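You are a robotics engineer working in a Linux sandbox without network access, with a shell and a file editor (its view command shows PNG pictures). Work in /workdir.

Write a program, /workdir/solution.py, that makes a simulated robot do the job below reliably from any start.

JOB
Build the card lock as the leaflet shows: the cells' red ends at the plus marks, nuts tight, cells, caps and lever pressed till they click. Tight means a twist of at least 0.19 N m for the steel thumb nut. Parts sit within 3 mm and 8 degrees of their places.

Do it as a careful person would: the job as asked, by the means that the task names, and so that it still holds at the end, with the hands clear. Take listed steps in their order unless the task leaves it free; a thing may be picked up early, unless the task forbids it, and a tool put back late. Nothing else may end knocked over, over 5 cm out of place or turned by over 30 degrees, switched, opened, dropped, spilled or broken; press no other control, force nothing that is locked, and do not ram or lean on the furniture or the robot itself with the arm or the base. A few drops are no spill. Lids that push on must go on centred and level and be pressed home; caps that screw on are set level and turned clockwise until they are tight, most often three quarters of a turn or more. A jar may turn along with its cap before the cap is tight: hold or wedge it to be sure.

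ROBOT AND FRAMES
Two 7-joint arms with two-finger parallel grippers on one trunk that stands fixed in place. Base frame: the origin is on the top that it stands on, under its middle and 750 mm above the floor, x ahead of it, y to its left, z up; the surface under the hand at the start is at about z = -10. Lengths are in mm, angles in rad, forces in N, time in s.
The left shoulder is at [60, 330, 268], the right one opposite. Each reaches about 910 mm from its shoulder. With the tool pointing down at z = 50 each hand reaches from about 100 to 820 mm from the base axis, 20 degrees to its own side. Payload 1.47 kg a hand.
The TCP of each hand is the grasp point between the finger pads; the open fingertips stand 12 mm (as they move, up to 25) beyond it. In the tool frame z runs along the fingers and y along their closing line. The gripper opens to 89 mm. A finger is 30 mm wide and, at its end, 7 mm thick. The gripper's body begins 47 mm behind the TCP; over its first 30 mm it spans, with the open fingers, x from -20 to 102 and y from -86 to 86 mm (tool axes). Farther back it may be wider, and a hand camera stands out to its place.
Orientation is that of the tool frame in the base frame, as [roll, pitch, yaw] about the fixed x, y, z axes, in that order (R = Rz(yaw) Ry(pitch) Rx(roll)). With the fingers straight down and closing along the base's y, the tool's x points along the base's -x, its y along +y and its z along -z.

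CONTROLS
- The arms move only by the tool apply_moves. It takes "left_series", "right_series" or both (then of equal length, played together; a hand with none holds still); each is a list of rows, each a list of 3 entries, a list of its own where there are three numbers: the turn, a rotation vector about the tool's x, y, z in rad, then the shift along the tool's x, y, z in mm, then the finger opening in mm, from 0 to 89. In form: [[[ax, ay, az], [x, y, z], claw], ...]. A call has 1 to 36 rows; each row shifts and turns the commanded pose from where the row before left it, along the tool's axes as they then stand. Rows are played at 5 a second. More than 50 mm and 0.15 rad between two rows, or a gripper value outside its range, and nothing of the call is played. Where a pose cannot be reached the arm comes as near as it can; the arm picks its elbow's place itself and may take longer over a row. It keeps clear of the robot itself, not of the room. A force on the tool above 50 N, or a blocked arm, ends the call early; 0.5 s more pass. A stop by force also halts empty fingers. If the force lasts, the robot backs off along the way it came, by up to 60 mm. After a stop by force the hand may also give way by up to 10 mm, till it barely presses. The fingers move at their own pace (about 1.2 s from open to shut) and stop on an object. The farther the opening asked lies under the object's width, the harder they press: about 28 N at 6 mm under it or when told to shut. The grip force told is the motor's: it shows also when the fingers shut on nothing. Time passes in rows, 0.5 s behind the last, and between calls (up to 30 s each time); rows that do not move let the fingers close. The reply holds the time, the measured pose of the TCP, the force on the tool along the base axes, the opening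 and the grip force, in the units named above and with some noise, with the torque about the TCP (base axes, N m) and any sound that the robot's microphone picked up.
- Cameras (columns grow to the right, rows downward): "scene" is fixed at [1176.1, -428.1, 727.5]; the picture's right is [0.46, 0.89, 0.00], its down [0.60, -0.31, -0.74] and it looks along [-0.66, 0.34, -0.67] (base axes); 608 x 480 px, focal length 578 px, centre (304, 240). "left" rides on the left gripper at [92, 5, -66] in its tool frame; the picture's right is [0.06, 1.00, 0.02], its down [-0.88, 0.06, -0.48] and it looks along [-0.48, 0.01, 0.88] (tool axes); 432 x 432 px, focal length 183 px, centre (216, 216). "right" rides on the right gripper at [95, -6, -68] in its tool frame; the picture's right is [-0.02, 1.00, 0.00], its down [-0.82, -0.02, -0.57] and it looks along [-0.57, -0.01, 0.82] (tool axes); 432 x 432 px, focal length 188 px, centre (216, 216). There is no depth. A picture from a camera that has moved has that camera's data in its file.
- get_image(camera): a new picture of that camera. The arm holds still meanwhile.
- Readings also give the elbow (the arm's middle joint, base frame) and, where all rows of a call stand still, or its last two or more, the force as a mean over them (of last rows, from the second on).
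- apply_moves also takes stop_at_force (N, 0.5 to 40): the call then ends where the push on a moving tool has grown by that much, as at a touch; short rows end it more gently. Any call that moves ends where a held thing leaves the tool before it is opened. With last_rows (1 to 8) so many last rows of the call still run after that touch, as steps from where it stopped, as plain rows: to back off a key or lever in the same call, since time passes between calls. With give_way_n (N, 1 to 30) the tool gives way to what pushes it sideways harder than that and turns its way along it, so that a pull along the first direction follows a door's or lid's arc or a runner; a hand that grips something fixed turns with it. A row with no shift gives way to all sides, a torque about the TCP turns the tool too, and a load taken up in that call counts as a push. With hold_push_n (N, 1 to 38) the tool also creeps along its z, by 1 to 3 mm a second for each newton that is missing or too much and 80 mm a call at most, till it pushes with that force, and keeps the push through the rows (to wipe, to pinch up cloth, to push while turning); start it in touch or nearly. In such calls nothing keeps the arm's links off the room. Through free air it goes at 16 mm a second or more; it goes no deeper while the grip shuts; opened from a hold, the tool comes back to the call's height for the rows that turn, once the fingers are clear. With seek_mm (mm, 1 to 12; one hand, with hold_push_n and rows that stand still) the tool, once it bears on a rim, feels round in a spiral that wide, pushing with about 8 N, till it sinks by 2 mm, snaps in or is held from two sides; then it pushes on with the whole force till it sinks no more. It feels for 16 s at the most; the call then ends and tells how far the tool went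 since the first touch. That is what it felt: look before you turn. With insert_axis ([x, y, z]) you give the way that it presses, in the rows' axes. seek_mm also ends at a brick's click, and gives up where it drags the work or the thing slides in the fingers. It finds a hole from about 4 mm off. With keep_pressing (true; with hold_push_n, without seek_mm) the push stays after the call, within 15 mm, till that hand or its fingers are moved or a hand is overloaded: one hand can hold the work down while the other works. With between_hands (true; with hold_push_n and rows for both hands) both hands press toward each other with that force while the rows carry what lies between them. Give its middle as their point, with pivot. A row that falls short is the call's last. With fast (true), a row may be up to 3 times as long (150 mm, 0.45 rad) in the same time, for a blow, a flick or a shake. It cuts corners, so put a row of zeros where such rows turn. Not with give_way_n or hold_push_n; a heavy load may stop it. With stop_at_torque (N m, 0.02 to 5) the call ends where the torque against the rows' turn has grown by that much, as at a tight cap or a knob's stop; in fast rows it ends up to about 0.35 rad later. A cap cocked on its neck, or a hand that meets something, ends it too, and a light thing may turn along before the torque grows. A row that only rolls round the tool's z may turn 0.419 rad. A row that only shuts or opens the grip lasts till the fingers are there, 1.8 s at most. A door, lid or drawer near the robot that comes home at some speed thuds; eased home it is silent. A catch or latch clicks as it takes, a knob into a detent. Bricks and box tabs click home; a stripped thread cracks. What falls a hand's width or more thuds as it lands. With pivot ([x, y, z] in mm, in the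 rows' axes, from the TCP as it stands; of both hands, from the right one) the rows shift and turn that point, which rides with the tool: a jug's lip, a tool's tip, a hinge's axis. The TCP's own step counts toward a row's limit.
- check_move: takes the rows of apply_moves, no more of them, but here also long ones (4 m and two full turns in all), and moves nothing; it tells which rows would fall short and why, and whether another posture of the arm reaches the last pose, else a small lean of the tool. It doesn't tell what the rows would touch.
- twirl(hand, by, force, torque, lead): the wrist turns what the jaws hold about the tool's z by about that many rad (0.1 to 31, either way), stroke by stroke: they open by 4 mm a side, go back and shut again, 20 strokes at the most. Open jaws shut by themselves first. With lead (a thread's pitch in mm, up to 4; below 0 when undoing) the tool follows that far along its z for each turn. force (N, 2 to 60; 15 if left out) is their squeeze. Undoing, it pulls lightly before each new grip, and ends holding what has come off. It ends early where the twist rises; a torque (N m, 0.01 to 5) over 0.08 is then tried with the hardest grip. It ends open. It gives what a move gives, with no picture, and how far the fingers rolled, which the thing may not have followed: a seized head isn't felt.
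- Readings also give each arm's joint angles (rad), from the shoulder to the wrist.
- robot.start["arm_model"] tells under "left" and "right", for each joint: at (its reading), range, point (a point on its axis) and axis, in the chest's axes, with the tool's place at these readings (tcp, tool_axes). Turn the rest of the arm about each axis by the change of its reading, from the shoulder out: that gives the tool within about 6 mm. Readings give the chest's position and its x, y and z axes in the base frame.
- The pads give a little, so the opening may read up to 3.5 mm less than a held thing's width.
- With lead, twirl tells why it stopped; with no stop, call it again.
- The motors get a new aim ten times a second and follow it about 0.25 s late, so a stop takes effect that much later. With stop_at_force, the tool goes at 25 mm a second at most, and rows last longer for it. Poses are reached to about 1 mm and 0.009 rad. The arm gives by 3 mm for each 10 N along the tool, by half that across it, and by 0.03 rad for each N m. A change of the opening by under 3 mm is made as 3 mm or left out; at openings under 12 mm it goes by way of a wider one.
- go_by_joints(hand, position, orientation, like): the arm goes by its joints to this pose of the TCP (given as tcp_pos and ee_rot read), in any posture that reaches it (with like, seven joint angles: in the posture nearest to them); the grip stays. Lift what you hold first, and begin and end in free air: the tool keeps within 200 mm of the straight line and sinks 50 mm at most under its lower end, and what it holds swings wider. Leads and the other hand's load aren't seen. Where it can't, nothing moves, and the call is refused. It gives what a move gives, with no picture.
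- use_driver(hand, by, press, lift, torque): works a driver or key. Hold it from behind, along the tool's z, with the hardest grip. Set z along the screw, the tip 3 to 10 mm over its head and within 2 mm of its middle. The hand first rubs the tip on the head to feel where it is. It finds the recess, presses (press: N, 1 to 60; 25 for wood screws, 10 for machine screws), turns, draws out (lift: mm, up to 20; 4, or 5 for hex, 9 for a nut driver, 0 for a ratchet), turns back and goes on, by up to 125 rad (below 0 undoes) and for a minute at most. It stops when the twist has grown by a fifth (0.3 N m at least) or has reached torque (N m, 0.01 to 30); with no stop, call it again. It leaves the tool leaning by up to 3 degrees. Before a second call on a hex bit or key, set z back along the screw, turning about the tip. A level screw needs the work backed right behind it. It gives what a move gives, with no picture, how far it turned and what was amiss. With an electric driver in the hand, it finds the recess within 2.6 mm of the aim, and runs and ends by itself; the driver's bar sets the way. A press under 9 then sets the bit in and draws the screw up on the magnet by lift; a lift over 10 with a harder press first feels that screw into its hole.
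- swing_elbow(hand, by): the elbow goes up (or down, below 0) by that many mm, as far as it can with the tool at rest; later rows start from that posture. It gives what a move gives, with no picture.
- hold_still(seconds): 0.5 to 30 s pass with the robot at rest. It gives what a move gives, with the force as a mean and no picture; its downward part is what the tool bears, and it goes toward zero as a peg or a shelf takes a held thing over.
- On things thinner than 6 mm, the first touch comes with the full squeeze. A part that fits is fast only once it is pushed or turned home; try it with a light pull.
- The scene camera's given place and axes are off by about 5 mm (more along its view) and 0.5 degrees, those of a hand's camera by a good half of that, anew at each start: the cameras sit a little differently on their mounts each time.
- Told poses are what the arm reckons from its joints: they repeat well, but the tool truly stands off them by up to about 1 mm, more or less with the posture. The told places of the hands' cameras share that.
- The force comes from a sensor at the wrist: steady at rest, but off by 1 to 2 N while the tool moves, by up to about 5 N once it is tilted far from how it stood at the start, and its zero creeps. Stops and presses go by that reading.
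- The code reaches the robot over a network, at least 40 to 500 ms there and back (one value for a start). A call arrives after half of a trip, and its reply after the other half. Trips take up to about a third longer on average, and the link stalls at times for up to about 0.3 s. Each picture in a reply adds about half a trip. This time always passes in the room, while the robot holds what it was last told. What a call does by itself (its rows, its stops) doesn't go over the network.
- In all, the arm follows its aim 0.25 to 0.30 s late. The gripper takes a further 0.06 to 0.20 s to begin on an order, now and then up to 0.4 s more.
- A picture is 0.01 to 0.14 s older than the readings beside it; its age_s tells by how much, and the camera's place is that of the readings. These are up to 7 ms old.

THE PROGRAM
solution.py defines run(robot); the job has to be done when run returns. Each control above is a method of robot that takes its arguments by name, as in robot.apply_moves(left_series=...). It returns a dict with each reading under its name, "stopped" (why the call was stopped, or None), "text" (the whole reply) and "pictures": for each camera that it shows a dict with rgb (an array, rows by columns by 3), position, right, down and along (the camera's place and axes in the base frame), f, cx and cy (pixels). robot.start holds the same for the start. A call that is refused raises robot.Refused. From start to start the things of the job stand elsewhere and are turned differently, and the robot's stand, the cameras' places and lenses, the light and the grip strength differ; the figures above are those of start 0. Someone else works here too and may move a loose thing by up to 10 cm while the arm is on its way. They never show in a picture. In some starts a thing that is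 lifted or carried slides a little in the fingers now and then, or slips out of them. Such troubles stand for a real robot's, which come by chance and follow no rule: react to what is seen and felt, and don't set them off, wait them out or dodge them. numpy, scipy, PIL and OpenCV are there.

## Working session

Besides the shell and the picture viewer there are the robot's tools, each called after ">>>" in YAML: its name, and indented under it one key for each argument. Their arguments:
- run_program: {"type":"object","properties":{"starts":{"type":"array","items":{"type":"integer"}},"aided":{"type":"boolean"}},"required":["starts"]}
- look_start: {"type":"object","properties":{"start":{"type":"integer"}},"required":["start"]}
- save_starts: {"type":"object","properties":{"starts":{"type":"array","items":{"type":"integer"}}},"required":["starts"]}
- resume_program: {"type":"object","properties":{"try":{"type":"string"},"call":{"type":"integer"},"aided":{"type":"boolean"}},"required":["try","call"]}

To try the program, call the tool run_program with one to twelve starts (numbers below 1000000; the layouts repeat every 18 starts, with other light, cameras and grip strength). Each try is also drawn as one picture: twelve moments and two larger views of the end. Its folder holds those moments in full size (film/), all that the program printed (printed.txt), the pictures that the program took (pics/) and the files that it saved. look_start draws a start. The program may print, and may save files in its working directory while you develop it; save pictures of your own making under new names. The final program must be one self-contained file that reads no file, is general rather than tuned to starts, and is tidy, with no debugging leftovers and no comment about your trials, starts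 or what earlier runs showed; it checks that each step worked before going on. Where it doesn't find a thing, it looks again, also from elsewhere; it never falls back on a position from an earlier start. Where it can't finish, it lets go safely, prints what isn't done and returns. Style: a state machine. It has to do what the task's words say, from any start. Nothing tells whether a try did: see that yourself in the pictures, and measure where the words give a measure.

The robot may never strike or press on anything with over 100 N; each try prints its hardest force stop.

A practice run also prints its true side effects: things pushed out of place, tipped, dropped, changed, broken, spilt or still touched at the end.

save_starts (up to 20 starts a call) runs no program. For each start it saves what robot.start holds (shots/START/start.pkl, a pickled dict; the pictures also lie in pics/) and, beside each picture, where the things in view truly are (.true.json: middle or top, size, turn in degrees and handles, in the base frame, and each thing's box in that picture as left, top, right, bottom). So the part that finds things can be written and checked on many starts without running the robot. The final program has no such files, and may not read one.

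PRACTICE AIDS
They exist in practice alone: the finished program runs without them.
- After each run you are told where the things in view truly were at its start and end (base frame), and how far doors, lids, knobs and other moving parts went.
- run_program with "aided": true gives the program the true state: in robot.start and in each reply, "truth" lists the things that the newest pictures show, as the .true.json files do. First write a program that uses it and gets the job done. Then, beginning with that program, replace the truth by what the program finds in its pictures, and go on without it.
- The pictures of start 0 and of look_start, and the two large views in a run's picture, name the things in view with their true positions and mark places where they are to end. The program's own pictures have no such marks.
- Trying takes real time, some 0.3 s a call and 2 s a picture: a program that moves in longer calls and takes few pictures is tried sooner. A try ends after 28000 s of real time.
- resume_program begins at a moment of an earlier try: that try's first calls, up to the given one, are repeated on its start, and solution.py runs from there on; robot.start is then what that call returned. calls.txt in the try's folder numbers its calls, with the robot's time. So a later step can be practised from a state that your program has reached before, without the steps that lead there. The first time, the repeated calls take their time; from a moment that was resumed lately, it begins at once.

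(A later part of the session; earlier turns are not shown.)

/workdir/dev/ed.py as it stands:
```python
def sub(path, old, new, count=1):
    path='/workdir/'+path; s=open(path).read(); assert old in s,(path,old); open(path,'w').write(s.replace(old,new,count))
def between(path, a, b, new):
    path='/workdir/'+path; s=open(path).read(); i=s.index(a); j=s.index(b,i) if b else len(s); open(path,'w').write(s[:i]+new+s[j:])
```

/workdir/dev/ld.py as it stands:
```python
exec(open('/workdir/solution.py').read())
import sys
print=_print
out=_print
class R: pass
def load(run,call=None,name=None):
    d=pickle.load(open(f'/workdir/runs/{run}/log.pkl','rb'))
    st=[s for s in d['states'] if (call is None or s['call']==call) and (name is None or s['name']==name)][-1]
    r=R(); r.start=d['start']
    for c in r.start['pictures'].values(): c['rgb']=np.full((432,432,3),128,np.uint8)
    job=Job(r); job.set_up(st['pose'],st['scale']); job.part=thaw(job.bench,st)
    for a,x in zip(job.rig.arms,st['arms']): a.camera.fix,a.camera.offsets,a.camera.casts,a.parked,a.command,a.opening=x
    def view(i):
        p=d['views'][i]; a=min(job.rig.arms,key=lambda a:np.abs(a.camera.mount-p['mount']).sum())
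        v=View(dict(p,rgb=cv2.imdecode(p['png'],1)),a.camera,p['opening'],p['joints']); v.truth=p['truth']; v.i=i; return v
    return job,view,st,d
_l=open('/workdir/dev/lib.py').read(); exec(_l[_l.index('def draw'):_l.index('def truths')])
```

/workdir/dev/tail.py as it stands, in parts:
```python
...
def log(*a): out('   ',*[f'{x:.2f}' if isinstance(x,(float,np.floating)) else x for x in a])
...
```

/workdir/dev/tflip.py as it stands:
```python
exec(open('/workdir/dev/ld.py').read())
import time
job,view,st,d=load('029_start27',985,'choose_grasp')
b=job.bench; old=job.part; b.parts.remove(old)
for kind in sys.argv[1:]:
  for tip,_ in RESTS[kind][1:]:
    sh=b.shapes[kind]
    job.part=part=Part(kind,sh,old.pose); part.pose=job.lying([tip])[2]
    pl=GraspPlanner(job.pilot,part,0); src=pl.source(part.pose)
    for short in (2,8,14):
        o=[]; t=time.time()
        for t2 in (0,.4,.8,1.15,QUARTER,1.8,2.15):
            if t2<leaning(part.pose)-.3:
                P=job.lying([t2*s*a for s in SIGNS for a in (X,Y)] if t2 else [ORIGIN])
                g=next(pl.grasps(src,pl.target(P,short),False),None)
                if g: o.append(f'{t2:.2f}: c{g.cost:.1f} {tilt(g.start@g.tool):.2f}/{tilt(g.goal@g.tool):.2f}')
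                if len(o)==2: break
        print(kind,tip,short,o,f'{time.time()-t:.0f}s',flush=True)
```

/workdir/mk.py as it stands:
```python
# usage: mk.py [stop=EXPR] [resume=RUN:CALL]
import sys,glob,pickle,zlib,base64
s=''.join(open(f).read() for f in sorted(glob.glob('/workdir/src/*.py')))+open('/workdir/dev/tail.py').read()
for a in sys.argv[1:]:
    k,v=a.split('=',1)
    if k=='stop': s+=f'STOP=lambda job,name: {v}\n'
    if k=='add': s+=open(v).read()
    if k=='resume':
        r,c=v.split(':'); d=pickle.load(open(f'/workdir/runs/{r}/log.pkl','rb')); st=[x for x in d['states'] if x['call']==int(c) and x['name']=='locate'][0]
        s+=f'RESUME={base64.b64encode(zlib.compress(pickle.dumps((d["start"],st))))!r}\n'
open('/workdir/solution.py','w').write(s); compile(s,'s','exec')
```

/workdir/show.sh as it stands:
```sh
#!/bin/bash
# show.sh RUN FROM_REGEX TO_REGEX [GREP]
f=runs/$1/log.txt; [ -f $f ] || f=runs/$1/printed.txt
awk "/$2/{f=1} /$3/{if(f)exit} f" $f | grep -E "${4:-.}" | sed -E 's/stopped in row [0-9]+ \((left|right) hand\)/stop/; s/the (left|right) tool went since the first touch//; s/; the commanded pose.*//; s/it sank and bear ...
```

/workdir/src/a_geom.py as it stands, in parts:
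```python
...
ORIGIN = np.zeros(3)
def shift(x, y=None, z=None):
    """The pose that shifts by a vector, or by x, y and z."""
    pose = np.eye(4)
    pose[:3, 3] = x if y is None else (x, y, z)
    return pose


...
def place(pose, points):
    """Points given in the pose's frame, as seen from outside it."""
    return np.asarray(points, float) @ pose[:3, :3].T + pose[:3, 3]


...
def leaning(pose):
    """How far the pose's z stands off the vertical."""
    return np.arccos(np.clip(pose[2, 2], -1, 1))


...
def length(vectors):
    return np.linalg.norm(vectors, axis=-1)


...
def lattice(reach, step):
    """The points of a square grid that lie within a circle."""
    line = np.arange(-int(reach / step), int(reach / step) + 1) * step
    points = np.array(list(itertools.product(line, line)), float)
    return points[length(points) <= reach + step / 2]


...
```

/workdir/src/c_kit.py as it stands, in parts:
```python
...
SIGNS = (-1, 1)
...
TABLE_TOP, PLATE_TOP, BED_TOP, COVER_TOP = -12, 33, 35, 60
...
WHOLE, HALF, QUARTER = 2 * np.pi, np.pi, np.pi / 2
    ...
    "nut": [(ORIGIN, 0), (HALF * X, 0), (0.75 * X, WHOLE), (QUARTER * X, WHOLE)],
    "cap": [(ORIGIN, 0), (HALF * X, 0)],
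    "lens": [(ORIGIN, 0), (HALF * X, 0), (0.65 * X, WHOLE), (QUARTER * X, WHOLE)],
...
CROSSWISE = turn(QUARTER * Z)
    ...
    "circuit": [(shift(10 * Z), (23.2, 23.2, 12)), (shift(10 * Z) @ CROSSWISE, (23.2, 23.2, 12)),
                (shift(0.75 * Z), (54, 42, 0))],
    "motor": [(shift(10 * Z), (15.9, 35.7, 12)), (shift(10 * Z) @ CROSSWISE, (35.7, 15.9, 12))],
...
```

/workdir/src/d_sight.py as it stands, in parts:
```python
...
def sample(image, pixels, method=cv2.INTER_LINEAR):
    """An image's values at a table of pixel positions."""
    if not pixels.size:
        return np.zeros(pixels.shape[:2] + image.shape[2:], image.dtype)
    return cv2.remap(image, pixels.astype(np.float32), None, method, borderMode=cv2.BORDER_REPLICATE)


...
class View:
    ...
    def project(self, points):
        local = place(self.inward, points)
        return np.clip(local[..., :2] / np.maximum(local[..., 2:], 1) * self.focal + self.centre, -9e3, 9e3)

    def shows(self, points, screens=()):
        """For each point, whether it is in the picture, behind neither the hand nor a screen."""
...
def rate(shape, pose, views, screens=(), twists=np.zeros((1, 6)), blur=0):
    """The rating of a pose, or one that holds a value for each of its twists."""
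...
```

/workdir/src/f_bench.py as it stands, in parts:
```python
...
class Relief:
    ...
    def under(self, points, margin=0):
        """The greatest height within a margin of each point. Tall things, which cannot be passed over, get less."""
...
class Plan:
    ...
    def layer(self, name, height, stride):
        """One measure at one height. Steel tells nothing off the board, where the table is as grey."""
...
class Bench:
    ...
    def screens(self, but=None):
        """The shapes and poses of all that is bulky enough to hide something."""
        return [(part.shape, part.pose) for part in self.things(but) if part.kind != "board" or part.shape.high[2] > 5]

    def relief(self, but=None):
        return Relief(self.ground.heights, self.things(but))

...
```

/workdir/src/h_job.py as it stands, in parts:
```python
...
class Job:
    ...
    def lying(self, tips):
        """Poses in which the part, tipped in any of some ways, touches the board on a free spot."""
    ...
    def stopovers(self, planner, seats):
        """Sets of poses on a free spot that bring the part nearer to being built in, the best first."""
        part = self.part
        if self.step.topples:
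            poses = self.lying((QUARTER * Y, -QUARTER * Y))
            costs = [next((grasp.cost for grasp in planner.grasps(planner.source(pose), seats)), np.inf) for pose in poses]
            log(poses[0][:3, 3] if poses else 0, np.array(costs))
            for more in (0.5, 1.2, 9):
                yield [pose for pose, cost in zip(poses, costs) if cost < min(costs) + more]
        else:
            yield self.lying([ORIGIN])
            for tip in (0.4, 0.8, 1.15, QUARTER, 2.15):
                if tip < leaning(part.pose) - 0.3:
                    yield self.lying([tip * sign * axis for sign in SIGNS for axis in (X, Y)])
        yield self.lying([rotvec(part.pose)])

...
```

```bash
cd /workdir && cat src/e_arm.py
```

```text
# ---------------------------------------------------------------------------
# The arms
# ---------------------------------------------------------------------------

WIDE_OPEN = 89.0
MOST_ROWS, ROW_SHIFT, ROW_TURN = 36, 45.0, 0.14
DOWNWARD = turn(np.pi * Y)


class Setback(Exception):
    """A step did not come off."""


class Rig:
    """The robot, its newest readings, and how many clicks it has heard."""

    def __init__(self, robot):
        self.robot = robot
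        self.reply = robot.start
        self.clicks = 0
        self.arms = [Arm(self, side) for side in ("left", "right")]

    def call(self, control, **arguments):
        self.reply = getattr(self.robot, control)(**arguments)
        self.clicks += any(sound in str(self.reply.get("heard")) for sound in ("snap", "click"))
        return self.reply

    def other(self, arm):
        return self.arms[1 - self.arms.index(arm)]


def rows_needed(start, goal, step=ROW_SHIFT):
    change = inverse(start) @ goal
    return max(length(change[:3, 3]) / step, length(rotvec(change)) / ROW_TURN)


class Chain:
    """An arm's joints. The upper arm is never rolled, which keeps the elbow on top."""

    def __init__(self, start, side):
        model = start["arm_model"][side]
        chest = frame(*start["chest axes"], start["chest position"])
        self.rest, self.limits = np.array(model["at"]), np.array(model["range"])
        self.points = place(chest, model["point"])
        self.axes = unit(np.array(model["axis"]) @ chest[:3, :3].T)
        tool = chest @ frame(*model["tool_axes"], model["tcp"])
        self.tool = shift(tool[:3, 3]) @ turn(rotvec(tool))
        self.shoulder = self.points[0]

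    def forward(self, angles):
        """The tool's pose, and a point and the axis of each joint."""
        pose, points, axes = np.eye(4), [], []
        for point, axis, angle in zip(self.points, self.axes, angles - self.rest):
            points.append(pose[:3, :3] @ point + pose[:3, 3])
            axes.append(pose[:3, :3] @ axis)
            step = turn(axis * angle)
            step[:3, 3] = point - step[:3, :3] @ point
            pose = pose @ step
        return pose @ self.tool, np.array(points), np.array(axes)

    def sweep(self, first, last):
        """The tool's poses, about a row apart, as the joints swing evenly from one posture to another."""
        rough = [self.forward(angles)[0] for angles in np.linspace(first, last, 13)]
        rows = np.cumsum([0] + [rows_needed(*pair) + 1e-6 for pair in itertools.pairwise(rough)])
        shares = np.interp(np.linspace(0, rows[-1], int(1.1 * rows[-1]) + 2), rows, np.linspace(0, 1, len(rows)))
        return [self.forward(first + share * (last - first))[0] for share in shares]

    def solve(self, goal, margin=0.06):
        """The joint angles that reach a pose, or None."""
        wrist = place(goal @ inverse(self.tool), self.points[6]) - self.shoulder
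        angles = np.array([np.arctan2(wrist[1], wrist[0]) * self.axes[0, 2], 0, 0, 2, 0, 1.2, 0])
        tool, _, axes = self.forward(angles)
        angles[6] = rotvec(goal @ inverse(tool)) @ axes[6]
        for _ in range(30):
            tool, points, axes = self.forward(angles)
            error = np.r_[(goal[:3, 3] - tool[:3, 3]) / 300, rotvec(goal @ inverse(tool))]
            if np.abs(error).max() < 3e-4:
                angles[6] = (angles[6] + np.pi) % (2 * np.pi) - np.pi
                inside = (angles > self.limits[:, 0] + margin) & (angles < self.limits[:, 1] - margin)
                return angles if inside.all() else None
            rates = np.c_[np.cross(axes, tool[:3, 3] - points) / 300, axes].T
            rates[:, 2] = 0
            step = rates.T @ np.linalg.solve(rates @ rates.T + 1e-4 * np.eye(6), error)
            angles = angles + step * min(1, 0.5 / np.abs(step).max())
        return None


class Arm:
    """One arm with its gripper and camera.

    Its pose and its aim are where the told pose and the command truly lie. Its hold is the pose of
    its load in the tool's frame.
    """

    def __init__(self, rig, side):
        self.rig, self.side = rig, side
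        self.chain = Chain(rig.robot.start, side)
        self.command = self.told
        self.opening = min(WIDE_OPEN, max(0.0, self.width))
        self.camera = Camera(rig.robot.start["pictures"][side], self.told)
        self.parked = False
        self.load = self.hold = None

    def reading(self, name):
        return np.array(self.rig.reply[f"{self.side}_{name}"], float)

    @property
    def told(self):
        return shift(self.reading("tcp_pos")) @ turn(Rotation.from_euler("xyz", self.reading("ee_rot")).as_rotvec())

    @property
    def joints(self):
        return self.chain.forward(self.reading("joint angles"))[1:]

    @property
    def pose(self):
        return bend(self.joints, self.camera.offsets) @ self.told

    @property
    def aim(self):
        return bend(self.joints, self.camera.offsets) @ self.command

    @aim.setter
    def aim(self, pose):
        self.command = inverse(bend(self.joints, self.camera.offsets)) @ pose

    @property
    def width(self):
        return float(self.reading("grip_width"))

    @property
    def twisted(self):
        """Whether the upper arm has rolled far from the postures that the chain plans with."""
        return abs(self.reading("joint angles")[2]) > 1

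    def view(self, reply):
        return View(reply["pictures"][self.side], self.camera, self.width, self.joints)

    def look(self):
        return self.view(self.rig.robot.get_image(camera=self.side))

    def rows(self, way, step=ROW_SHIFT):
        """The rows that lead from the aim straight to each pose of a way in turn."""
        rows = []
        for start, goal in itertools.pairwise((self.aim, *way)):
            change, count = inverse(start) @ goal, int(rows_needed(start, goal, step)) + 1
            twist = rotvec(change) / count
            rows += [[twist.tolist(), (change[:3, 3] @ turn(twist * n)[:3, :3] / count).tolist(), self.opening]
                     for n in range(count)]
        return rows

    def still(self, count):
        return [[[0, 0, 0], [0, 0, 0], self.opening]] * count

    def play(self, rows, **options):
        """Plays rows; tells why they were stopped, if they were."""
        for first in range(0, len(rows), MOST_ROWS):
            series = {f"{self.side}_series": rows[first:first + MOST_ROWS]}
            reply = self.rig.call("apply_moves", **series, **options)
            if reply["stopped"] or "a touch" in reply["text"]:
                break
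        return self.rig.reply["stopped"]

    def rehearse(self, *way):
        """What the robot says of a way through some poses."""
        numbers = np.linspace(0, len(way) - 2, min(len(way), MOST_ROWS) - 1).round().astype(int)
        poses = [self.aim, *[way[n] for n in numbers], way[-1]]
        changes = [inverse(start) @ goal for start, goal in itertools.pairwise(poses)]
        rows = [[rotvec(change).tolist(), change[:3, 3].tolist(), self.opening] for change in changes]
        return self.rig.robot.check_move(**{f"{self.side}_series": rows})["text"]

    def reaches(self, *way):
        return "fall short" not in self.rehearse(*way)

    def has_room_at(self, pose):
        return "no clear posture" not in self.rehearse(pose)

    def follow(self, *way, step=ROW_SHIFT):
        """Goes through poses in free air. Where the tool ends up tells a little about where it was aimed."""
        rows, self.aim = self.rows(way, step), way[-1]
        stopped = self.play(rows + self.still(1))
        miss = inverse(self.command) @ self.told
        missed(self, miss)
        if stopped or length(miss[:3, 3]) > 12:
            self.command = self.told
            raise Setback(f"the {self.side} hand did not arrive: {stopped or 'it fell short'}")
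        trust = 0.2 + 0.8 * ramp(length(miss[:3, 3]), 1, 4)
        self.command = self.command @ shift(trust * miss[:3, 3]) @ turn(trust * rotvec(miss))

    def feel(self, way, force, step=1.5, lean=False):
        """Shifts by a vector, or till the tool touches something, on which it may lean by one more row.

        Tells how much of the way is left.
        """
        goal = shift(way) @ self.aim
        rows, self.aim = self.rows([goal], step), goal
        stopped = self.play(rows, stop_at_force=force, **({"last_rows": 1} if lean else {}))
        left = (goal - self.pose)[:3, 3] @ unit(way)
        leans = "a touch" in self.rig.reply["text"]
        if stopped or leans:
            self.aim = shift((leans * step - left) * unit(way)) @ self.aim
        return left

    def roll_to(self, goal):
        """Rolls briskly about the fingers to a pose that lies close by."""
        roll = rotvec(inverse(self.aim) @ goal)[2]
        self.aim = self.aim @ turn(roll * Z)
        self.play([[[0, 0, roll / 4], [0, 0, 0], self.opening]] * 4 + self.rows([goal]))
        self.aim = goal

    def back_off(self, distance=30.0):
        """Draws the tool back along its fingers after a call that has moved the aim by itself."""
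        self.play([[[0, 0, 0], [0, 0, -distance / 3], self.opening]] * 3 + self.still(1))
        self.aim = self.pose

    def grip(self, opening):
        opening = float(np.clip(opening, 0, WIDE_OPEN))
        if abs(opening - self.opening) > 1:
            self.opening = opening
            self.play(self.still(1))

    def raise_elbow(self):
        """Swings the elbow back to the top if it has strayed."""
        if abs(np.sin(self.reading("joint angles")[1:3]).prod()) > 0.25:
            with contextlib.suppress(self.rig.robot.Refused):
                self.rig.call("swing_elbow", hand=self.side, by=200)

    def jump(self, goal, angles):
        """Goes to a pose by the joints, in the posture nearest to some angles."""
        orientation = Rotation.from_matrix(goal[:3, :3]).as_euler("xyz")
        self.rig.call("go_by_joints", hand=self.side, position=goal[:3, 3].tolist(),
                      orientation=orientation.tolist(), like=angles.tolist())
        self.aim = self.pose
```

```bash
cd /workdir && export OMP_NUM_THREADS=1 && tail -4 v/f1.txt; python - <<'E'
exec(open('/workdir/dev/ed.py').read())
sub('src/h_job.py','''            for tip in (0.4, 0.8, 1.15, QUARTER, 2.15):
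                if tip < leaning(part.pose) - 0.3:
                    yield self.lying([tip * sign * axis for sign in SIGNS for axis in (X, Y)])
''','''            for tip in (0.4, 0.8, 1.15, QUARTER, 1.75):
                if tip < leaning(part.pose) - 0.3:
                    poses = self.lying([tip * sign * axis for sign in SIGNS for axis in (X, Y)])
                    yield [shift(3 * Z) @ pose for pose in poses]
''')
sub('src/c_kit.py','''                (shift(0.75 * Z), (54, 42, 0))],''','''                (shift(0.75 * Z), (54, 42, 0)), (shift(0.75 * Z) @ CROSSWISE, (42, 54, 0))],''')
E
sed -i 's/for short in (2,8,14)/for short in (5,)/; s/1.8,2.15/1.75/' dev/tflip.py; python mk.py; timeout 500 python dev/tflip.py circuit lens nut cap;  python mk.py resume=028_start27:869
```

```text
nut [1.57 0.   0.  ] 14 ['0.40: c4.2 0.47/0.70', '0.80: c2.5 0.31/0.46'] 17s
cap [3.14 0.   0.  ] 2 ['1.57: c6.1 0.47/1.10', '1.80: c4.8 0.63/0.71'] 6s
cap [3.14 0.   0.  ] 8 ['1.57: c5.7 0.63/0.94', '1.80: c4.8 0.63/0.71'] 1s
cap [3.14 0.   0.  ] 14 ['1.57: c5.7 0.63/0.94', '1.80: c4.8 0.63/0.71'] 1s
circuit [3.14 0.   0.  ] 5 ['1.57: c4.4 0.94/0.63', '1.75: c3.8 0.79/0.61'] 3s
circuit [2.15 0.   0.  ] 5 ['0.80: c3.8 0.58/0.77', '1.15: c2.7 0.58/0.42'] 1s
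circuit [0.   2.39 0.  ] 5 ['0.80: c5.8 0.51/1.08', '1.15: c3.8 0.51/0.73'] 2s
lens [3.14 0.   0.  ] 5 ['1.75: c6.8 0.31/1.08'] 10s
lens [0.65 0.   0.  ] 5 ['0.00: c2.3 0.18/0.47'] 3s
lens [1.57 0.   0.  ] 5 ['0.40: c6.7 0.00/1.17', '0.80: c3.2 0.16/0.61'] 15s
nut [3.14 0.   0.  ] 5 ['1.75: c6.5 0.31/1.08'] 7s
nut [0.75 0.   0.  ] 5 ['0.00: c2.4 0.28/0.47', '0.40: c1.3 0.28/0.07'] 2s
nut [1.57 0.   0.  ] 5 ['0.40: c5.3 0.00/1.17', '0.80: c2.5 0.31/0.46'] 16s
cap [3.14 0.   0.  ] 5 ['1.57: c5.7 0.63/0.94', '1.75: c4.9 0.63/0.76'] 6s
```

```bash
cd /workdir && python - <<'E'
exec(open('/workdir/dev/ed.py').read())
sub('src/c_kit.py','''"cap": [(ORIGIN, 0), (HALF * X, 0)],''','''"cap": [(ORIGIN, 0), (HALF * X, 0), (QUARTER * X, WHOLE)],''')
E
python mk.py resume=028_start27:869
```

```text
(no output)
```

>>> resume_program:
  try: "028_start27"
  call: 869
  aided: true

```text
start 27: the program ran to its end; ended at 2275 s after 263 calls; force stops 0; side effects: none; picture: runs/030_start27/film.png
truly, at the start (base frame, mm): spring cassette middle [500.0, -23.0, 17.0], turned 72.0 degrees; square spindle middle [434.0, -229.0, 34.0], turned -69.0 degrees; clutch motor middle [315.0, 19.0, 19.0], turned 41.0 degrees; reader circuit middle [359.0, -268.0, 17.0], turned -120.0 degrees; bronze lock cover middle [205.0, 184.0, 23.0], turned 81.0 degrees; lock cell middle [489.0, 323.0, 16.0], turned 85.0 degrees; lock cell middle [483.0, 230.0, 16.0], turned -99.0 degrees; lock cell middle [417.0, 347.0, 16.0], turned 81.0 degrees; lock cell middle [410.0, 259.0, 16.0], turned 84.0 degrees; steel thumb nut middle [343.0, 333.0, 16.0], turned -141.0 degrees; steel thumb nut middle [344.0, 250.0, 16.0], turned 138.0 degrees; round reader cap middle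 [300.0, 404.0, 7.0], turned -170.0 degrees; green signal lens middle [163.0, 22.0, 4.0], turned -142.0 degrees; door lever middle [152.0, -189.0, 14.0], turned -158.0 degrees; card lock leaflet middle [649.0, -19.0, 126.0], turned -95.0 degrees; lock chassis middle [394.0, 41.0, 46.0], turned -95.0 degrees
truly, at the end (base frame, mm): bronze lock cover middle [394.0, 42.0, 52.0], turned -95.0 degrees; steel thumb nut middle [383.0, -84.0, 74.0], turned -131.0 degrees; steel thumb nut middle [406.0, 167.0, 74.0], turned 69.0 degrees; round reader cap middle [392.0, 23.0, 71.0], turned 140.0 degrees; green signal lens middle [396.0, 61.0, 71.0], turned 16.0 degrees; door lever middle [340.0, -47.0, 89.0], turned -98.0 degrees
[1132] The lock is built.
[1132] END left 0 t 2275.3 MB 376
```

```bash
cd /workdir && ./show.sh 030_start27 '^\[' XXX 'grasp|close|Setb|TRUE' | head -30; cat src/d_sight.py
```

```text
 close 60 lens [94.8 -38.3 3.9] z [-0.02 0.01 1.] <m0.57 e0.57 p0.94 s1.00> err [-0.2 -0.3 -0.1] tilt 180 yaw 55.0
[882 t1827 cpu2 v5] choose_grasp lens
 grasp 2 left 6.84 tilt 0.30/1.08 [5.06 0. 7.7] 15 6 8
 pregrasp [-0.19 -0.2 0.02] <m0.49 e0.49 p0.96 s0.98>
 TRUE-SLIDE 907 apply_moves [-6.1 -0.1 24.6] -> [-10.5 0.2 23.] 23.10
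 close 41 lens [282.1 2.5 16.6] z [-0. 0.01 1.] <m0.38 e0.38 p0.94 s1.00> err [0.1 -0.5 -0.4] tilt 90 yaw 119.0
[922 t1894 cpu7 v11] choose_grasp lens
 grasp 2 left 5.91 tilt 0.31/1.08 [5.06 0. 7.7] 15 18 8
 pregrasp [-0.04 0.16 0.03] <m0.28 e0.28 p0.86 s0.98>
 TRUE-SLIDE 940 apply_moves [-4.9 1.1 24.2] -> [-7.5 2.5 26.] 23.10
 close 44 lens [286.5 2.7 17.4] z [-0.63 0.78 -0.] <m0.41 e0.41 p0.99 s0.94> err [-0.5 -0.3 0.4] tilt 90 yaw -144.0
[955 t1955 cpu22 v17] choose_grasp lens
 grasp 2 right 5.27 tilt 0.63/0.54 [2.53 0. 2.77] 15 6 8
 pregrasp [0.12 0.57 -0.15] <m0.45 e0.44 p0.89 s1.00>
 TRUE-SLIDE 979 apply_moves [4.4 0.1 24.7] -> [1.1 0.4 27.4] 23.10
 close 65 lens [284. 6. 16.6] z [-0.01 -0. 1.] <m0.62 e0.61 p0.97 s1.00> err [0. 1. 0.6] tilt 0 yaw -49.0
[992 t2028 cpu36 v23] choose_grasp lens
 grasp 0 right 0.65 tilt 0.01/0.00 [0. 0. 5.11] 15 18 8
 pregrasp [0.27 -0.44 0.01] <m0.53 e0.52 p0.96 s1.00>
 TRUE-SLIDE 1016 apply_moves [-0.9 -0.3 23.2] -> [-1.6 0.4 21.4] 24.10
 close 59 lever [154.9 -187.2 14.4] z [-0.37 0.93 -0.01] <m0.56 e0.56 p0.96 s0.96> err [0.9 0.8 0.4] tilt 90 yaw -158.0
[1057 t2138 cpu42 v32] choose_grasp lever
 grasp 1 right 6.42 tilt 0.50/1.12 [-1.17 -36.41 33.59] 17 18 8
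 pregrasp [0.24 -0.25 0.03] <m0.50 e0.50 p0.93 s0.96>
 TRUE-SLIDE 1080 apply_moves [8.2 -11.6 30.3] -> [8.5 -15.5 33.7] 25.50
 TRUE-MOVE 1080 apply_moves spindle [386. -53. 66. 0.] -> [385. -53. 66. 3.]
 close 59 lever [337.8 -50. 83.7] z [-0.13 0.03 0.99] <m0.53 e0.54 p0.91 s0.91> err [0.8 0. -0.3] tilt 9 yaw -93.0
[1094 t2208 cpu48 v39] choose_grasp lever
 grasp 0 left 0.53 tilt 0.13/0.00 [0. 0. 28.81] 23 18 8
 pregrasp [-0.63 -0.74 0.13] <m0.58 e0.58 p0.92 s0.98>
# ---------------------------------------------------------------------------
# Pictures, and how shapes are fitted to them
# ---------------------------------------------------------------------------

def fingertip(opening):
    """How far the fingertips stand beyond the TCP: the fingers swing on 55 mm links."""
    return np.sqrt(55.0 ** 2 - (opening / 2 - 9.0) ** 2) - 29.9


def hand_boxes(opening):
    """The hand as boxes in the tool's frame, each by its lowest and its highest corner."""
    finger = np.array([[(-15.3, 0, -45), (15.3, 7, 0)], [(-9, 7, -45), (9, 12.5, -13)],
                       [(-16, 2, -57), (16, 26, -45)], [(-16, 4, -90), (16, 44, -57)]])
    finger += (0, opening / 2, fingertip(opening))
    body = [[(-26, -56, -90), (33, 56, -44)], [(-39, -55, -190), (39, 55, -90)], [(-58, -22, -116), (-30, 22, -78)],
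            [(33, -15, -125), (75, 15, -80)], [(72, -23, -100), (115, 23, -58)], [(-50, -50, -300), (50, 50, -190)]]
    return np.vstack([finger, np.sort(finger * (1, -1, 1), axis=1), body])


def corners(low, high):
    return np.array(list(itertools.product(*zip(low, high))))


def told_pose(picture):
    pose = frame(picture["right"], picture["down"], picture["along"], picture["position"])
    return shift(pose[:3, 3]) @ turn(rotvec(pose))


def slack(shifts, turns, axes=np.eye(3)):
    """The covariance of a pose that may be off by so much along and about the given axes."""
    both = np.kron(np.eye(2), axes[:3, :3])
    return both @ np.diag(np.r_[np.broadcast_to(shifts, 3), np.broadcast_to(turns, 3)] ** 2) @ both.T


WOBBLE = slack(0.15, 0.0006)


def sample(image, pixels, method=cv2.INTER_LINEAR):
    """An image's values at a table of pixel positions."""
    if not pixels.size:
        return np.zeros(pixels.shape[:2] + image.shape[2:], image.dtype)
    return cv2.remap(image, pixels.astype(np.float32), None, method, borderMode=cv2.BORDER_REPLICATE)


def grain(image):
    """For each pixel, the doubled direction of the edge there, scaled from 0 to 1 by its strength."""
    levels = np.log(image + 20)
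    levels -= 0.8 * blurred(levels, 2.5)
    dx, dy = (cv2.Scharr(levels, -1, *order, scale=1 / 32) for order in ((1, 0), (0, 1)))
    tensor = np.dstack([(dy * dy - dx * dx).sum(2), -2 * (dx * dy).sum(2), (dx * dx + dy * dy).sum(2)])
    floor = 0.4 * blurred(tensor[..., 2], 1.5) + 3 * np.median(tensor[::3, ::3, 2]) + 0.015 ** 2
    return tensor[..., :2] / (tensor[..., 2] + floor)[..., None]


def doubled(runs):
    x, y = runs[..., 0], runs[..., 1]
    return (np.stack([x * x - y * y, 2 * x * y], -1) / (x * x + y * y + 1e-9)[..., None]).astype(np.float32)


def blurred(image, sigma):
    return cv2.GaussianBlur(image, (0, 0), sigma) if sigma else image


def colour_cast(image):
    """The logarithmic tint of the picture's grey things."""
    pixels = image[::3, ::3].reshape(-1, 3)
    tints = np.log(pixels[(pixels.min(1) > 50) & (pixels.max(1) < 250)])
    tints -= tints.mean(1, keepdims=True)
    cast = np.zeros(3)
    for reach in (0.15, 0.1, 0.06, 0.04, 0.04):
        cast = np.median(np.vstack([cast, tints[length(tints - cast) < reach]]), axis=0)
    return cast


HUES = {"red": (-25, 14), "orange": (14, 30), "wood": (24, 41), "bronze": (26, 43), "brass": (28, 54),
        "lime": (110, 142), "green": (132, 165), "blue": (195, 225)}


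def likeness(image, paint):
    """For each pixel of a picture without a cast, from 0 to 1, how much it looks like a paint."""
    levels = np.log(image + 100).astype(np.float32)
    chroma = levels.max(2) - levels.min(2)
    if paint == "black":
        light = levels.mean(2)
        return ramp(light - cv2.blur(light, (41, 41)), -0.02, -0.15)
    if paint == "polished":
        return 0.4 + 0.6 * likeness(image, "steel")
    if paint == "steel":
        return ramp(chroma, 0.22, 0.1) * ramp(levels @ np.float32([-0.55, 1, -0.45]), 0.07, 0.03)
    low, high = HUES[paint]
    hue = cv2.cvtColor(levels, cv2.COLOR_RGB2HSV)[..., 0]
    beyond = np.abs((hue - (low + high) / 2 + 180) % 360 - 180) - (high - low) / 2
    return ramp(beyond, 10, 0) * ramp(chroma, 0.11, 0.2)


def bend(joints, offsets):
    """How an arm's end moves when its joints, each a point and an axis, turn by small offsets."""
    points, axes = joints
    return shift(offsets @ np.cross(points, axes)) @ turn(offsets @ axes)


class Camera:
    """A hand's camera. It stands off its told mount by fix, and its arm's joints off their readings by offsets."""

    def __init__(self, picture, tool):
        self.mount = inverse(tool) @ told_pose(picture)
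        self.fix, self.offsets = np.eye(4), np.zeros(7)
        self.casts = []

    @property
    def tint(self):
        return np.exp(np.median(self.casts, axis=0)).astype(np.float32)


class View:
    """A picture of a hand's camera."""

    def __init__(self, picture, camera, opening, joints):
        self.camera, self.opening, self.joints = camera, opening, joints
        self.told = told_pose(picture)
        self.focal = picture["f"]
        self.centre = np.array([picture["cx"], picture["cy"]]) - 0.5
        self.rgb = np.asarray(picture["rgb"], np.uint8)
        camera.casts.append(colour_cast(self.layer("image")))
        self.align()

    @functools.lru_cache(maxsize=40)
    def layer(self, name, blur=0):
        """The picture itself, its grain, or its likeness to a paint."""
        if blur:
            return blurred(self.layer(name, 0), blur)
        if name == "image":
            return blurred(self.rgb.astype(np.float32), 0.6)
        if name == "grain":
            return grain(self.layer("image"))
        return likeness(self.layer("image") / self.camera.tint, name)

    def align(self):
        """Takes over what is known of the camera, and masks the hand."""
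        bent = bend(self.joints, self.camera.offsets) @ self.told
        self.pose, self.tool = bent @ self.camera.fix, bent @ inverse(self.camera.mount)
        self.eye, self.inward = self.pose[:3, 3], inverse(self.pose)
        clear = np.zeros(self.rgb.shape[:2], np.uint8)
        clear[2:-2, 2:-2] = 1
        for low, high in hand_boxes(self.opening)[:9]:
            self.blot(clear, place(self.tool, corners(low, high)))
        self.clear = clear

    def blot(self, mask, points):
        """Clears the pixels of a convex body, and of a rim about it, from a mask."""
        points = points[place(self.inward, points)[:, 2] > 10]
        if len(points):
            outline = cv2.convexHull(np.round(self.project(points)).astype(np.int32))
            cv2.fillConvexPoly(mask, outline, 0)
            cv2.polylines(mask, [outline], True, 0, 3)

    def mask(self, screens):
        """The pixels that show neither the hand nor any of the screens."""
        mask = self.clear.copy()
        for shape, pose in screens:
            self.blot(mask, place(pose, shape.edges))
        return mask

    def project(self, points):
        local = place(self.inward, points)
        return np.clip(local[..., :2] / np.maximum(local[..., 2:], 1) * self.focal + self.centre, -9e3, 9e3)

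    def shows(self, points, screens=()):
        """For each point, whether it is in the picture, behind neither the hand nor a screen."""
        shows = sample(self.clear, self.project(points)[None], cv2.INTER_NEAREST)[0] > 0
        for shape, pose in screens:
            inward = inverse(pose)
            local, eye = place(inward, points), place(inward, self.eye)
            doubtful = shows & shape.may_hide(local, eye)
            if doubtful.any():
                shows[doubtful] = ~shape.hides(local[doubtful], eye, 0.3)
        return shows

    def outline(self, shape, pose, screens=(), most=9999):
        """The shape's edge points that show, their pixels, and the edges' runs in the picture and in the shape."""
        points, tangents = shape.outline(place(inverse(pose), self.eye), most)
        points, ahead = place(pose, points), place(pose, points + tangents)
        shows = self.shows(points, screens)
        pixels = self.project(points[shows])
        return points[shows], pixels, self.project(ahead[shows]) - pixels, tangents[shows]

    def match(self, shape, pose, reach, screens=()):
        """Pairs the shape's outline with the picture's edges, up to about reach pixels off.

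        Gives the points, how their pixels move across the edge as they move, how far the edges
        lie off, and a weight for each.
        """
        points, pixels, runs, _ = self.outline(shape, pose, screens)
        if not len(points):
            return points, points, np.zeros(0), np.zeros(0)
        normals = unit(runs[:, ::-1] * (1, -1))
        steps = np.arange(-int(4 * reach + 3), int(4 * reach + 3) + 1) / 2
        profiles = sample(self.layer("image"), pixels[:, None] + steps[:, None] * normals[:, None], cv2.INTER_CUBIC)
        slopes = length(profiles[:, 2:] - profiles[:, :-2]) / (profiles.mean((1, 2))[:, None] + 20)
        peaks = (slopes[:, 1:-1] > slopes[:, 2:]) & (slopes[:, 1:-1] >= slopes[:, :-2])
        best = (peaks * slopes[:, 1:-1] * np.exp(-0.5 * (steps[2:-2] / reach) ** 2)).argmax(1)
        rows = np.arange(len(best))
        before, peak, after = (slopes[rows, best + n] * peaks[rows, best] for n in range(3))
        offsets = steps[best + 2] + 0.25 * (before - after) / np.minimum(before - 2 * peak + after, -1e-6)
        weights = peak ** 2 / (peak ** 2 + 0.1 ** 2) / (1 + (offsets / (0.6 * reach)) ** 2) ** 2
        return points, self.rates(points, normals), offsets, weights * np.minimum(length(runs), 2)

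    def match_pieces(self, shape, pose, reach):
        """Like match, but from farther off: it slides whole pieces of the outline over the picture."""
        points, pixels, runs, _ = self.outline(shape, pose)
        normals = unit(runs[:, ::-1] * (1, -1))
        offsets, weights = np.zeros(len(points)), np.zeros(len(points))
        pieces = np.round(place(inverse(pose), points)[:, 0] / 110)
        slides = lattice(reach, 1)
        for piece in (pieces == n for n in np.unique(pieces)):
            found = sample(self.layer("grain"), pixels[piece] + slides[:, None])
            scores = (found * doubled(runs[piece])).sum(2).mean(1)
            offsets[piece] = normals[piece] @ slides[scores.argmax()]
            weights[piece] = 0.1 * max(0.0, scores.max()) * (piece.sum() > 150)
        return points, self.rates(points, normals), offsets, weights

    def rates(self, points, normals):
        """How fast each point's pixel moves along a direction in the picture as the point moves."""
        local = place(self.inward, points)
        rates = np.c_[normals, -(normals * local[:, :2]).sum(1) / local[:, 2]] * self.focal / local[:, 2:]
        return rates @ self.pose[:3, :3].T


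def balanced(tangents):
    """Weights for edge points that give the rarer directions more say."""
    groups = np.abs(tangents).argmax(1)
    weights = (np.bincount(groups, minlength=3)[groups] + 0.03 * len(groups)) ** -0.6
    return weights / weights.sum()


@dataclass
class Rating:
    """How well a shape's edges and paints agree with pictures, each up to 1, and how much of it shows."""
    edges: float
    paints: float
    share: float

    @property
    def fit(self):
        return self.edges + 0.3 * np.minimum(self.paints - 0.7, 0.1 * (self.paints - 0.7))

    @property
    def merit(self):
        return self.fit * min(self.share, 1.1) ** 0.4


def rate(shape, pose, views, screens=(), twists=np.zeros((1, 6)), blur=0):
    """The rating of a pose, or one that holds a value for each of its twists."""
    middle = place(pose, shape.middle)
    turns = Rotation.from_rotvec(twists[:, 3:]).as_matrix()
    sums = np.zeros((len(shape.paints) + 1, len(twists)))
    counts = np.zeros(len(sums))
    for view in views:
        points, _, runs, tangents = view.outline(shape, pose, screens, RATED_POINTS)
        skin = place(pose, shape.skin)
        shows = view.shows(skin, screens) & ~shape.hides(shape.skin, place(inverse(pose), view.eye))
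        arms = (np.vstack([points, skin[shows]]) - middle).T.astype(np.float32)
        local = ((view.inward[:3, :3] @ turns).astype(np.float32) @ arms
                 + place(view.inward, middle + twists[:, :3]).astype(np.float32)[..., None])
        pixels = (local[:, :2] / np.maximum(local[:, 2:], 1)).transpose(0, 2, 1) * view.focal + view.centre
        if len(points):
            found = sample(view.layer("grain", blur), pixels[:, :len(points)])
            sums[0] += np.tensordot(found, doubled(runs) * balanced(tangents)[:, None] * len(points))
            counts[0] += len(points)
        for n, paint in enumerate(shape.paints):
            patch = pixels[:, len(points):][:, shape.patches[shows] == n]
            sums[n + 1] += sample(view.layer(paint, blur / 2), patch).sum(1)
            counts[n + 1] += patch.shape[1]
    says = np.minimum(counts[1:], 40) * np.where(np.arange(len(shape.paints)), 1, 2)
    paints = says @ (sums[1:] / (counts[1:, None] + 2)) / max(says.sum(), 1)
    return Rating(np.squeeze(sums[0] / (counts[0] + 10))[()], np.squeeze(paints)[()],
                  counts[0] / shape.usual / max(len(views), 1))


def ranked(shape, tries, views, screens):
    """For each try, a pose and its twists, the best of these poses; the likeliest first."""
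    found = []
    for pose, twists in tries:
        merits = rate(shape, pose, views, screens, twists, 1).merit
        found.append((merits.max(), nudge(pose, twists[merits.argmax()], place(pose, shape.middle))))
    return [pose for _, pose in sorted(found, key=lambda each: -each[0])]


def anneal(shape, pose, views, doubt, screens=()):
    """The pose of the best merit that a narrowing random search finds about a pose."""
    dice = np.random.default_rng(0)
    for n, blur in enumerate((2, 2, 1, 1, 0) if np.trace(doubt) > 9 else (1, 1, 0, 0)):
        twists = dice.multivariate_normal(np.zeros(6), doubt, 160) * 0.65 ** n * np.linspace(0, 1, 160)[:, None] ** 0.3
        best = np.argsort(rate(shape, pose, views, screens, twists, blur).merit)[-3:]
        pose = nudge(pose, np.average(twists[best], axis=0, weights=(1, 2, 4)), place(pose, shape.middle))
    return pose


def nudge(pose, twist, about):
    return shift(twist[:3]) @ swing(pose, twist[3:6], about)


def fit(shape, guess, views, doubt, reaches=(2, 1.5, 1, 1, 0.8), screens=()):
    """The pose near a guess, whose covariance is the doubt, at which the shape's edges fit the views."""
    middle = place(guess, shape.middle)
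    wobble = WOBBLE * (len(views) > 1)
    stiffness = np.linalg.inv(doubt)
    twist = np.zeros(6)
    for reach in reaches:
        normal, pull = stiffness.copy(), -stiffness @ twist
        for view in views:
            points, rates, offsets, weights = view.match(shape, nudge(guess, twist, middle), reach, screens)
            rates = np.c_[rates, np.cross(points - middle - twist[:3], rates)]
            own = (rates.T * weights) @ rates
            trust = np.linalg.inv(np.eye(6) + own @ wobble)
            normal += trust @ own
            pull += trust @ (rates.T * weights) @ offsets
        twist += 1.2 * np.linalg.solve(normal, pull)
    return nudge(guess, twist, middle)


def refine(shape, pose, views, doubt, screens):
    """The pose that fits the views best near a rough one, and its rating."""
    pose = fit(shape, anneal(shape, pose, views, doubt, screens), views, doubt / 4, (1.2, 1, 0.8), screens)
    return pose, rate(shape, pose, views, screens)


def calibrate(pose, scale, views):
    """Fits the chassis' level pose, the kit's scale and the cameras' fixes and offsets to views of the chassis."""
    cameras = list(dict.fromkeys(view.camera for view in views))
    stiffness = np.r_[10, 10, 10, 0.1, 0.04, np.tile(np.repeat([3, 0.01, 0.004], [3, 3, 7]), len(cameras))] ** -2.0
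    found, guess, usual = np.zeros(len(stiffness)), pose, scale
    for reach in (12, 6, 6, 3, 1.5, 1, 1, 0.8, 0.8, None):
        pose, scale = shift(found[:3]) @ swing(guess, found[3] * Z), usual * (1 + found[4])
        for camera, own in zip(cameras, found[5:].reshape(len(cameras), -1)):
            camera.fix, camera.offsets = shift(own[:3]) @ turn(own[3:6]), own[6:]
        for view in views:
            view.align()
        if reach is None:
            return pose, scale
        shape = Shape(SOLIDS["chassis"], scale)
        normal, pull = np.diag(stiffness), -stiffness * found
        for view in views:
            points, rates, offsets, weights = (view.match_pieces if reach > 2 else view.match)(shape, pose, reach)
            arms = points - pose[:3, 3]
            eye = -np.c_[rates @ view.pose[:3, :3], np.cross(points - view.eye, rates) @ view.pose[:3, :3]]
            own = np.column_stack([eye, *[np.cross(pivot - points, rates) @ axis for pivot, axis in zip(*view.joints)]])
            table = np.column_stack([rates, np.cross(arms, rates)[:, 2], (arms * rates).sum(1),
                                     *[own * (camera is view.camera) for camera in cameras], offsets])
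            shared = (eye.T * weights) @ table
            sums = (table.T * weights) @ table - shared.T @ np.linalg.solve(
                (eye.T * weights) @ eye + np.linalg.inv(WOBBLE), shared)
            normal += sums[:-1, :-1]
            pull += sums[:-1, -1]
        found = found + 1.1 * np.linalg.solve(normal, pull)
```

```bash
cd /workdir && for k in spindle lens nut; do echo $k; grep -h "close [-0-9]* $k" runs/02[68]_*/log.txt | awk '{printf "%s ", $2}'; echo; done; ./show.sh 028_start22 'take_stock' 'choose_grasp cover' 'spindle' | cut -c1-170 | head -20
```

```text
spindle
46 57 52 58 55 53 49 55 45 49 51 48 56 53 33 33 30 34 34 31 25 25 33 35 35 32 38 37 54 50 53 54 
lens
62 57 65 -4 57 60 56 65 63 62 60 57 61 53 63 63 63 64 5 57 62 9 22 6 63 63 61 
nut
47 48 48 25 43 29 31 24 32 32 29 32 39 23 38 32 34 29 23 25 20 54 43 43 50 44 51 47 56 50 44 51 52 47 41 40 47 48 49 45 45 38 42 54 49 53 49 46 45 46 48 47 52 
 found spindle [414.3 -212.2 33.5] z [-0. -0.01 1.] <m0.28 e0.34 p0.58 s0.83> err [-0.7 -0.2 0.5] tilt 0 yaw -101.0
[516 t868 cpu173 v97] locate spindle
 close 33 spindle [415.1 -211.3 33.5] z [-0.05 -0.03 1.] <m0.30 e0.36 p0.61 s0.78> err [0.1 -0.3 0.5] tilt 0 yaw -101.0
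 close 33 spindle [415.3 -211.1 33.6] z [-0.06 -0.05 1.] <m0.30 e0.36 p0.60 s0.78> err [0.3 -0.1 0.6] tilt 0 yaw -101.0
 close 30 spindle [415.1 -211.3 33.6] z [-0.05 -0.04 1.] <m0.30 e0.36 p0.61 s0.78> err [0.1 -0.3 0.6] tilt 0 yaw -101.0
Setback: the spindle is not where it was seen.
[533 t896 cpu179 v100] recover spindle
[534 t904 cpu179 v100] survey spindle
[593 t959 cpu184 v117] take_stock spindle
 found spindle [414.7 -212.1 32.6] z [-0.03 0.01 1.] <m0.29 e0.35 p0.59 s0.80> err [-0.3 -1.1 -0.4] tilt 0 yaw -101.0
[593 t959 cpu213 v117] locate spindle
 close 34 spindle [364.5 158.8 62.] z [0. -1. 0.04] <m0.29 e0.29 p0.77 s1.00> err [-50.5 369.8 29.] tilt 0 yaw -101.0
 close 34 spindle [364.5 158.8 62.] z [0. -1. 0.04] <m0.29 e0.29 p0.77 s1.00> err [-50.5 369.8 29.] tilt 0 yaw -101.0
 close 31 spindle [364.5 158.8 62.] z [0. -1. 0.04] <m0.29 e0.29 p0.77 s1.00> err [-50.5 369.8 29.] tilt 0 yaw -101.0
[602 t998 cpu220 v120] locate spindle
 close 25 spindle [361.6 105.1 50.2] z [-0.13 -0.91 -0.4] <m0.20 e0.23 p0.87 s0.71> err [-53.4 316.1 17.2] tilt 0 yaw -101.0
 close 25 spindle [361.6 105.1 50.2] z [-0.13 -0.91 -0.4] <m0.20 e0.23 p0.87 s0.71> err [-53.4 316.1 17.2] tilt 0 yaw -101.0
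 close 33 spindle [363.8 152.3 59.4] z [-0. -1. 0.04] <m0.31 e0.31 p0.75 s1.00> err [-51.2 363.3 26.4] tilt 0 yaw -101.0
[612 t1015 cpu228 v123] locate spindle
 close 35 spindle [365.4 156.4 61.3] z [0.01 -1. 0.07] <m0.30 e0.29 p0.74 s1.00> err [-49.6 367.4 28.3] tilt 0 yaw -101.0
```

```bash
cd /workdir && export OMP_NUM_THREADS=1 && python mk.py && sed -n '/^def draw/,/^def truths/p' dev/lib.py && cat > v/t.py <<'E'
exec(open('/workdir/dev/ld.py').read())
job,view,st,d=load('028_start22',516,'locate')
b=job.bench; p=[p for p in b.parts if p.kind=='spindle'][0]
ims=[]
for i in (97,98,99):
    v=view(i); c=v.project(p.middle).astype(int); 
    ims.append(cv2.resize(cv2.getRectSubPix(v.rgb,(90,90),tuple(map(float,c))),None,fx=4,fy=4,interpolation=cv2.INTER_CUBIC))
    print(rate(p.shape,p.pose,[v],b.screens(but=p)))
from PIL import Image; Image.fromarray(np.hstack(ims)).save('v/a.png')
E
python v/t.py
```

```text
def draw(v,items,size=300,pad=6,text='',whole=False,gamma=.7):
    uvs=[v.outline(s,T)[1] for s,T in items]
    uv=uvs[0] if uvs else []
    if whole or not len(uv): lo=np.zeros(2);hi=lo+432
    else: lo=uv.min(0)-pad;hi=uv.max(0)+pad
    m=(lo+hi)/2; k=size/(hi-lo).max(); lo=m-size/2/k
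    im=cv2.warpAffine(v.layer('image')[...,::-1],np.array([[k,0,-k*lo[0]],[0,k,-k*lo[1]]]),(size,size),flags=cv2.INTER_CUBIC); im=(255*np.clip(im/255.,0,1)**gamma).astype(np.uint8)
    for n,uv in enumerate(uvs):
        for u in (uv-lo)*k: cv2.circle(im,tuple((u*16).astype(int)),10 if k>2 else 2,[(255,0,255),(0,255,255),(255,255,0)][n%3],-1,cv2.LINE_AA,4)
    cv2.putText(im,text,(2,12),0,.4,(0,0,0),3);cv2.putText(im,text,(2,12),0,.4,(255,255,255),1)
    return im
def sheet(ims,cols,name='/workdir/v/a.png'):
    H=max(i.shape[0] for i in ims);W=max(i.shape[1] for i in ims)
    ims=[cv2.copyMakeBorder(i,0,H-i.shape[0],0,W-i.shape[1],0) for i in ims]
    while len(ims)%cols: ims.append(ims[0]*0)
    cv2.imwrite(name,np.vstack([np.hstack(ims[i:i+cols]) for i in range(0,len(ims),cols)]))
def truths(views):
<m0.12 e0.17 p0.58 s0.79>
<m0.30 e0.38 p0.53 s0.79>
<m0.26 e0.29 p0.70 s0.78>
```

View /workdir/v/a.png

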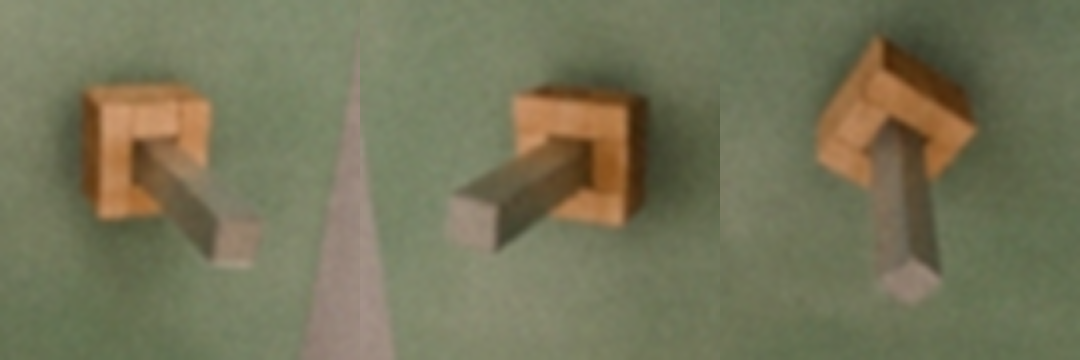

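```bash
cd /workdir && export OMP_NUM_THREADS=1 && cat > v/t.py <<'E'
exec(open('/workdir/dev/ld.py').read())
import glob
for run in sorted(glob.glob('runs/02[68]_*')):
    job,view,st,d=load(run[5:],None,'end')
    b=job.bench; o=[]
    for a in job.rig.arms: a.camera.casts=[]
    V=[view(i) for i in range(0,min(100,len(d['views'])))]
    g=lattice(700,12); pts=place(b.pose,np.c_[g,np.full(len(g),TABLE_TOP*b.scale)]); rel=b.relief()
    pts=pts[(rel.under(pts,20)<pts[:,2]+1)&(pts[:,0]>70)&(length(g-(0,-70))<450)]
    for a in job.rig.arms:
        T=[]
        for v in V[:40]:
            if v.camera is a.camera:
                s=v.shows(pts,b.screens())
                if s.sum()>10:
                    t=np.log(sample(v.layer('image'),v.project(pts[s])[None])[0]+1e-3); T.append(np.median(t-t.mean(1,keepdims=True),0))
        o+=[a.side[0],(np.log(a.camera.tint)*100).round().astype(int),(np.median(T,0)*100).round().astype(int),'sd',(np.std(a.camera.casts,0).max()*100).round()]
    print(run[5:],*o,flush=True)
E
python v/t.py
```

```text
026_start0 l [-2  1  1] [ 0  1 -1] sd 2.0 r [-14   5   9] [-14   5   9] sd 6.0
026_start13 l [ 5 -3 -3] [ 7 -3 -3] sd 6.0 r [ 2  0 -3] [10 -1 -8] sd 4.0
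026_start14 l [ 5  3 -8] [ 6  3 -9] sd 2.0 r [ 4  3 -6] [ 5  4 -9] sd 2.0
026_start15 l [-1  7 -5] [-1  7 -6] sd 2.0 r [ 3  1 -4] [ 5  2 -7] sd 2.0
026_start16 l [ 2  2 -4] [ 3  1 -4] sd 3.0 r [ 0  5 -5] [10 -4 -5] sd 5.0
026_start19 l [ 9 -1 -8] [ 9  0 -9] sd 3.0 r [ 4  0 -6] [ 6  0 -7] sd 5.0
026_start24 l [ 10  -1 -10] [ 11  -1 -10] sd 2.0 r [ 11  -1 -11] [ 16   0 -15] sd 4.0
026_start3 l [ 7 -1 -6] [ 8 -1 -7] sd 5.0 r [ 7 -2 -6] [11 -3 -8] sd 7.0
028_start18 l [ 4  0 -3] [ 4  0 -3] sd 1.0 r [-4  1  3] [-4  1  2] sd 1.0
028_start20 l [ 7 -2 -6] [ 8 -1 -6] sd 4.0 r [ 0  2 -2] [ 2  3 -5] sd 3.0
028_start21 l [ 6  3 -9] [  7   3 -10] sd 1.0 r [ 3  3 -6] [ 4  4 -8] sd 2.0
028_start22 l [ 4  3 -8] [ 4  3 -8] sd 1.0 r [ 11  -1 -10] [ 13  -1 -13] sd 1.0
028_start23 l [ 5 -3 -3] [ 6 -2 -4] sd 5.0 r [-1  1  0] [ 2  2 -4] sd 3.0
028_start25 l [  6   4 -10] [ 10   5 -15] sd 2.0 r [ 5 -1 -5] [ 10   1 -11] sd 3.0
028_start26 l [ 6  2 -8] [ 6  1 -8] sd 3.0 r [ 5  2 -7] [ 4  2 -6] sd 4.0
028_start27 l [ 6  2 -8] [  7   3 -10] sd 3.0 r [ 4  3 -7] [  6   5 -11] sd 2.0
```

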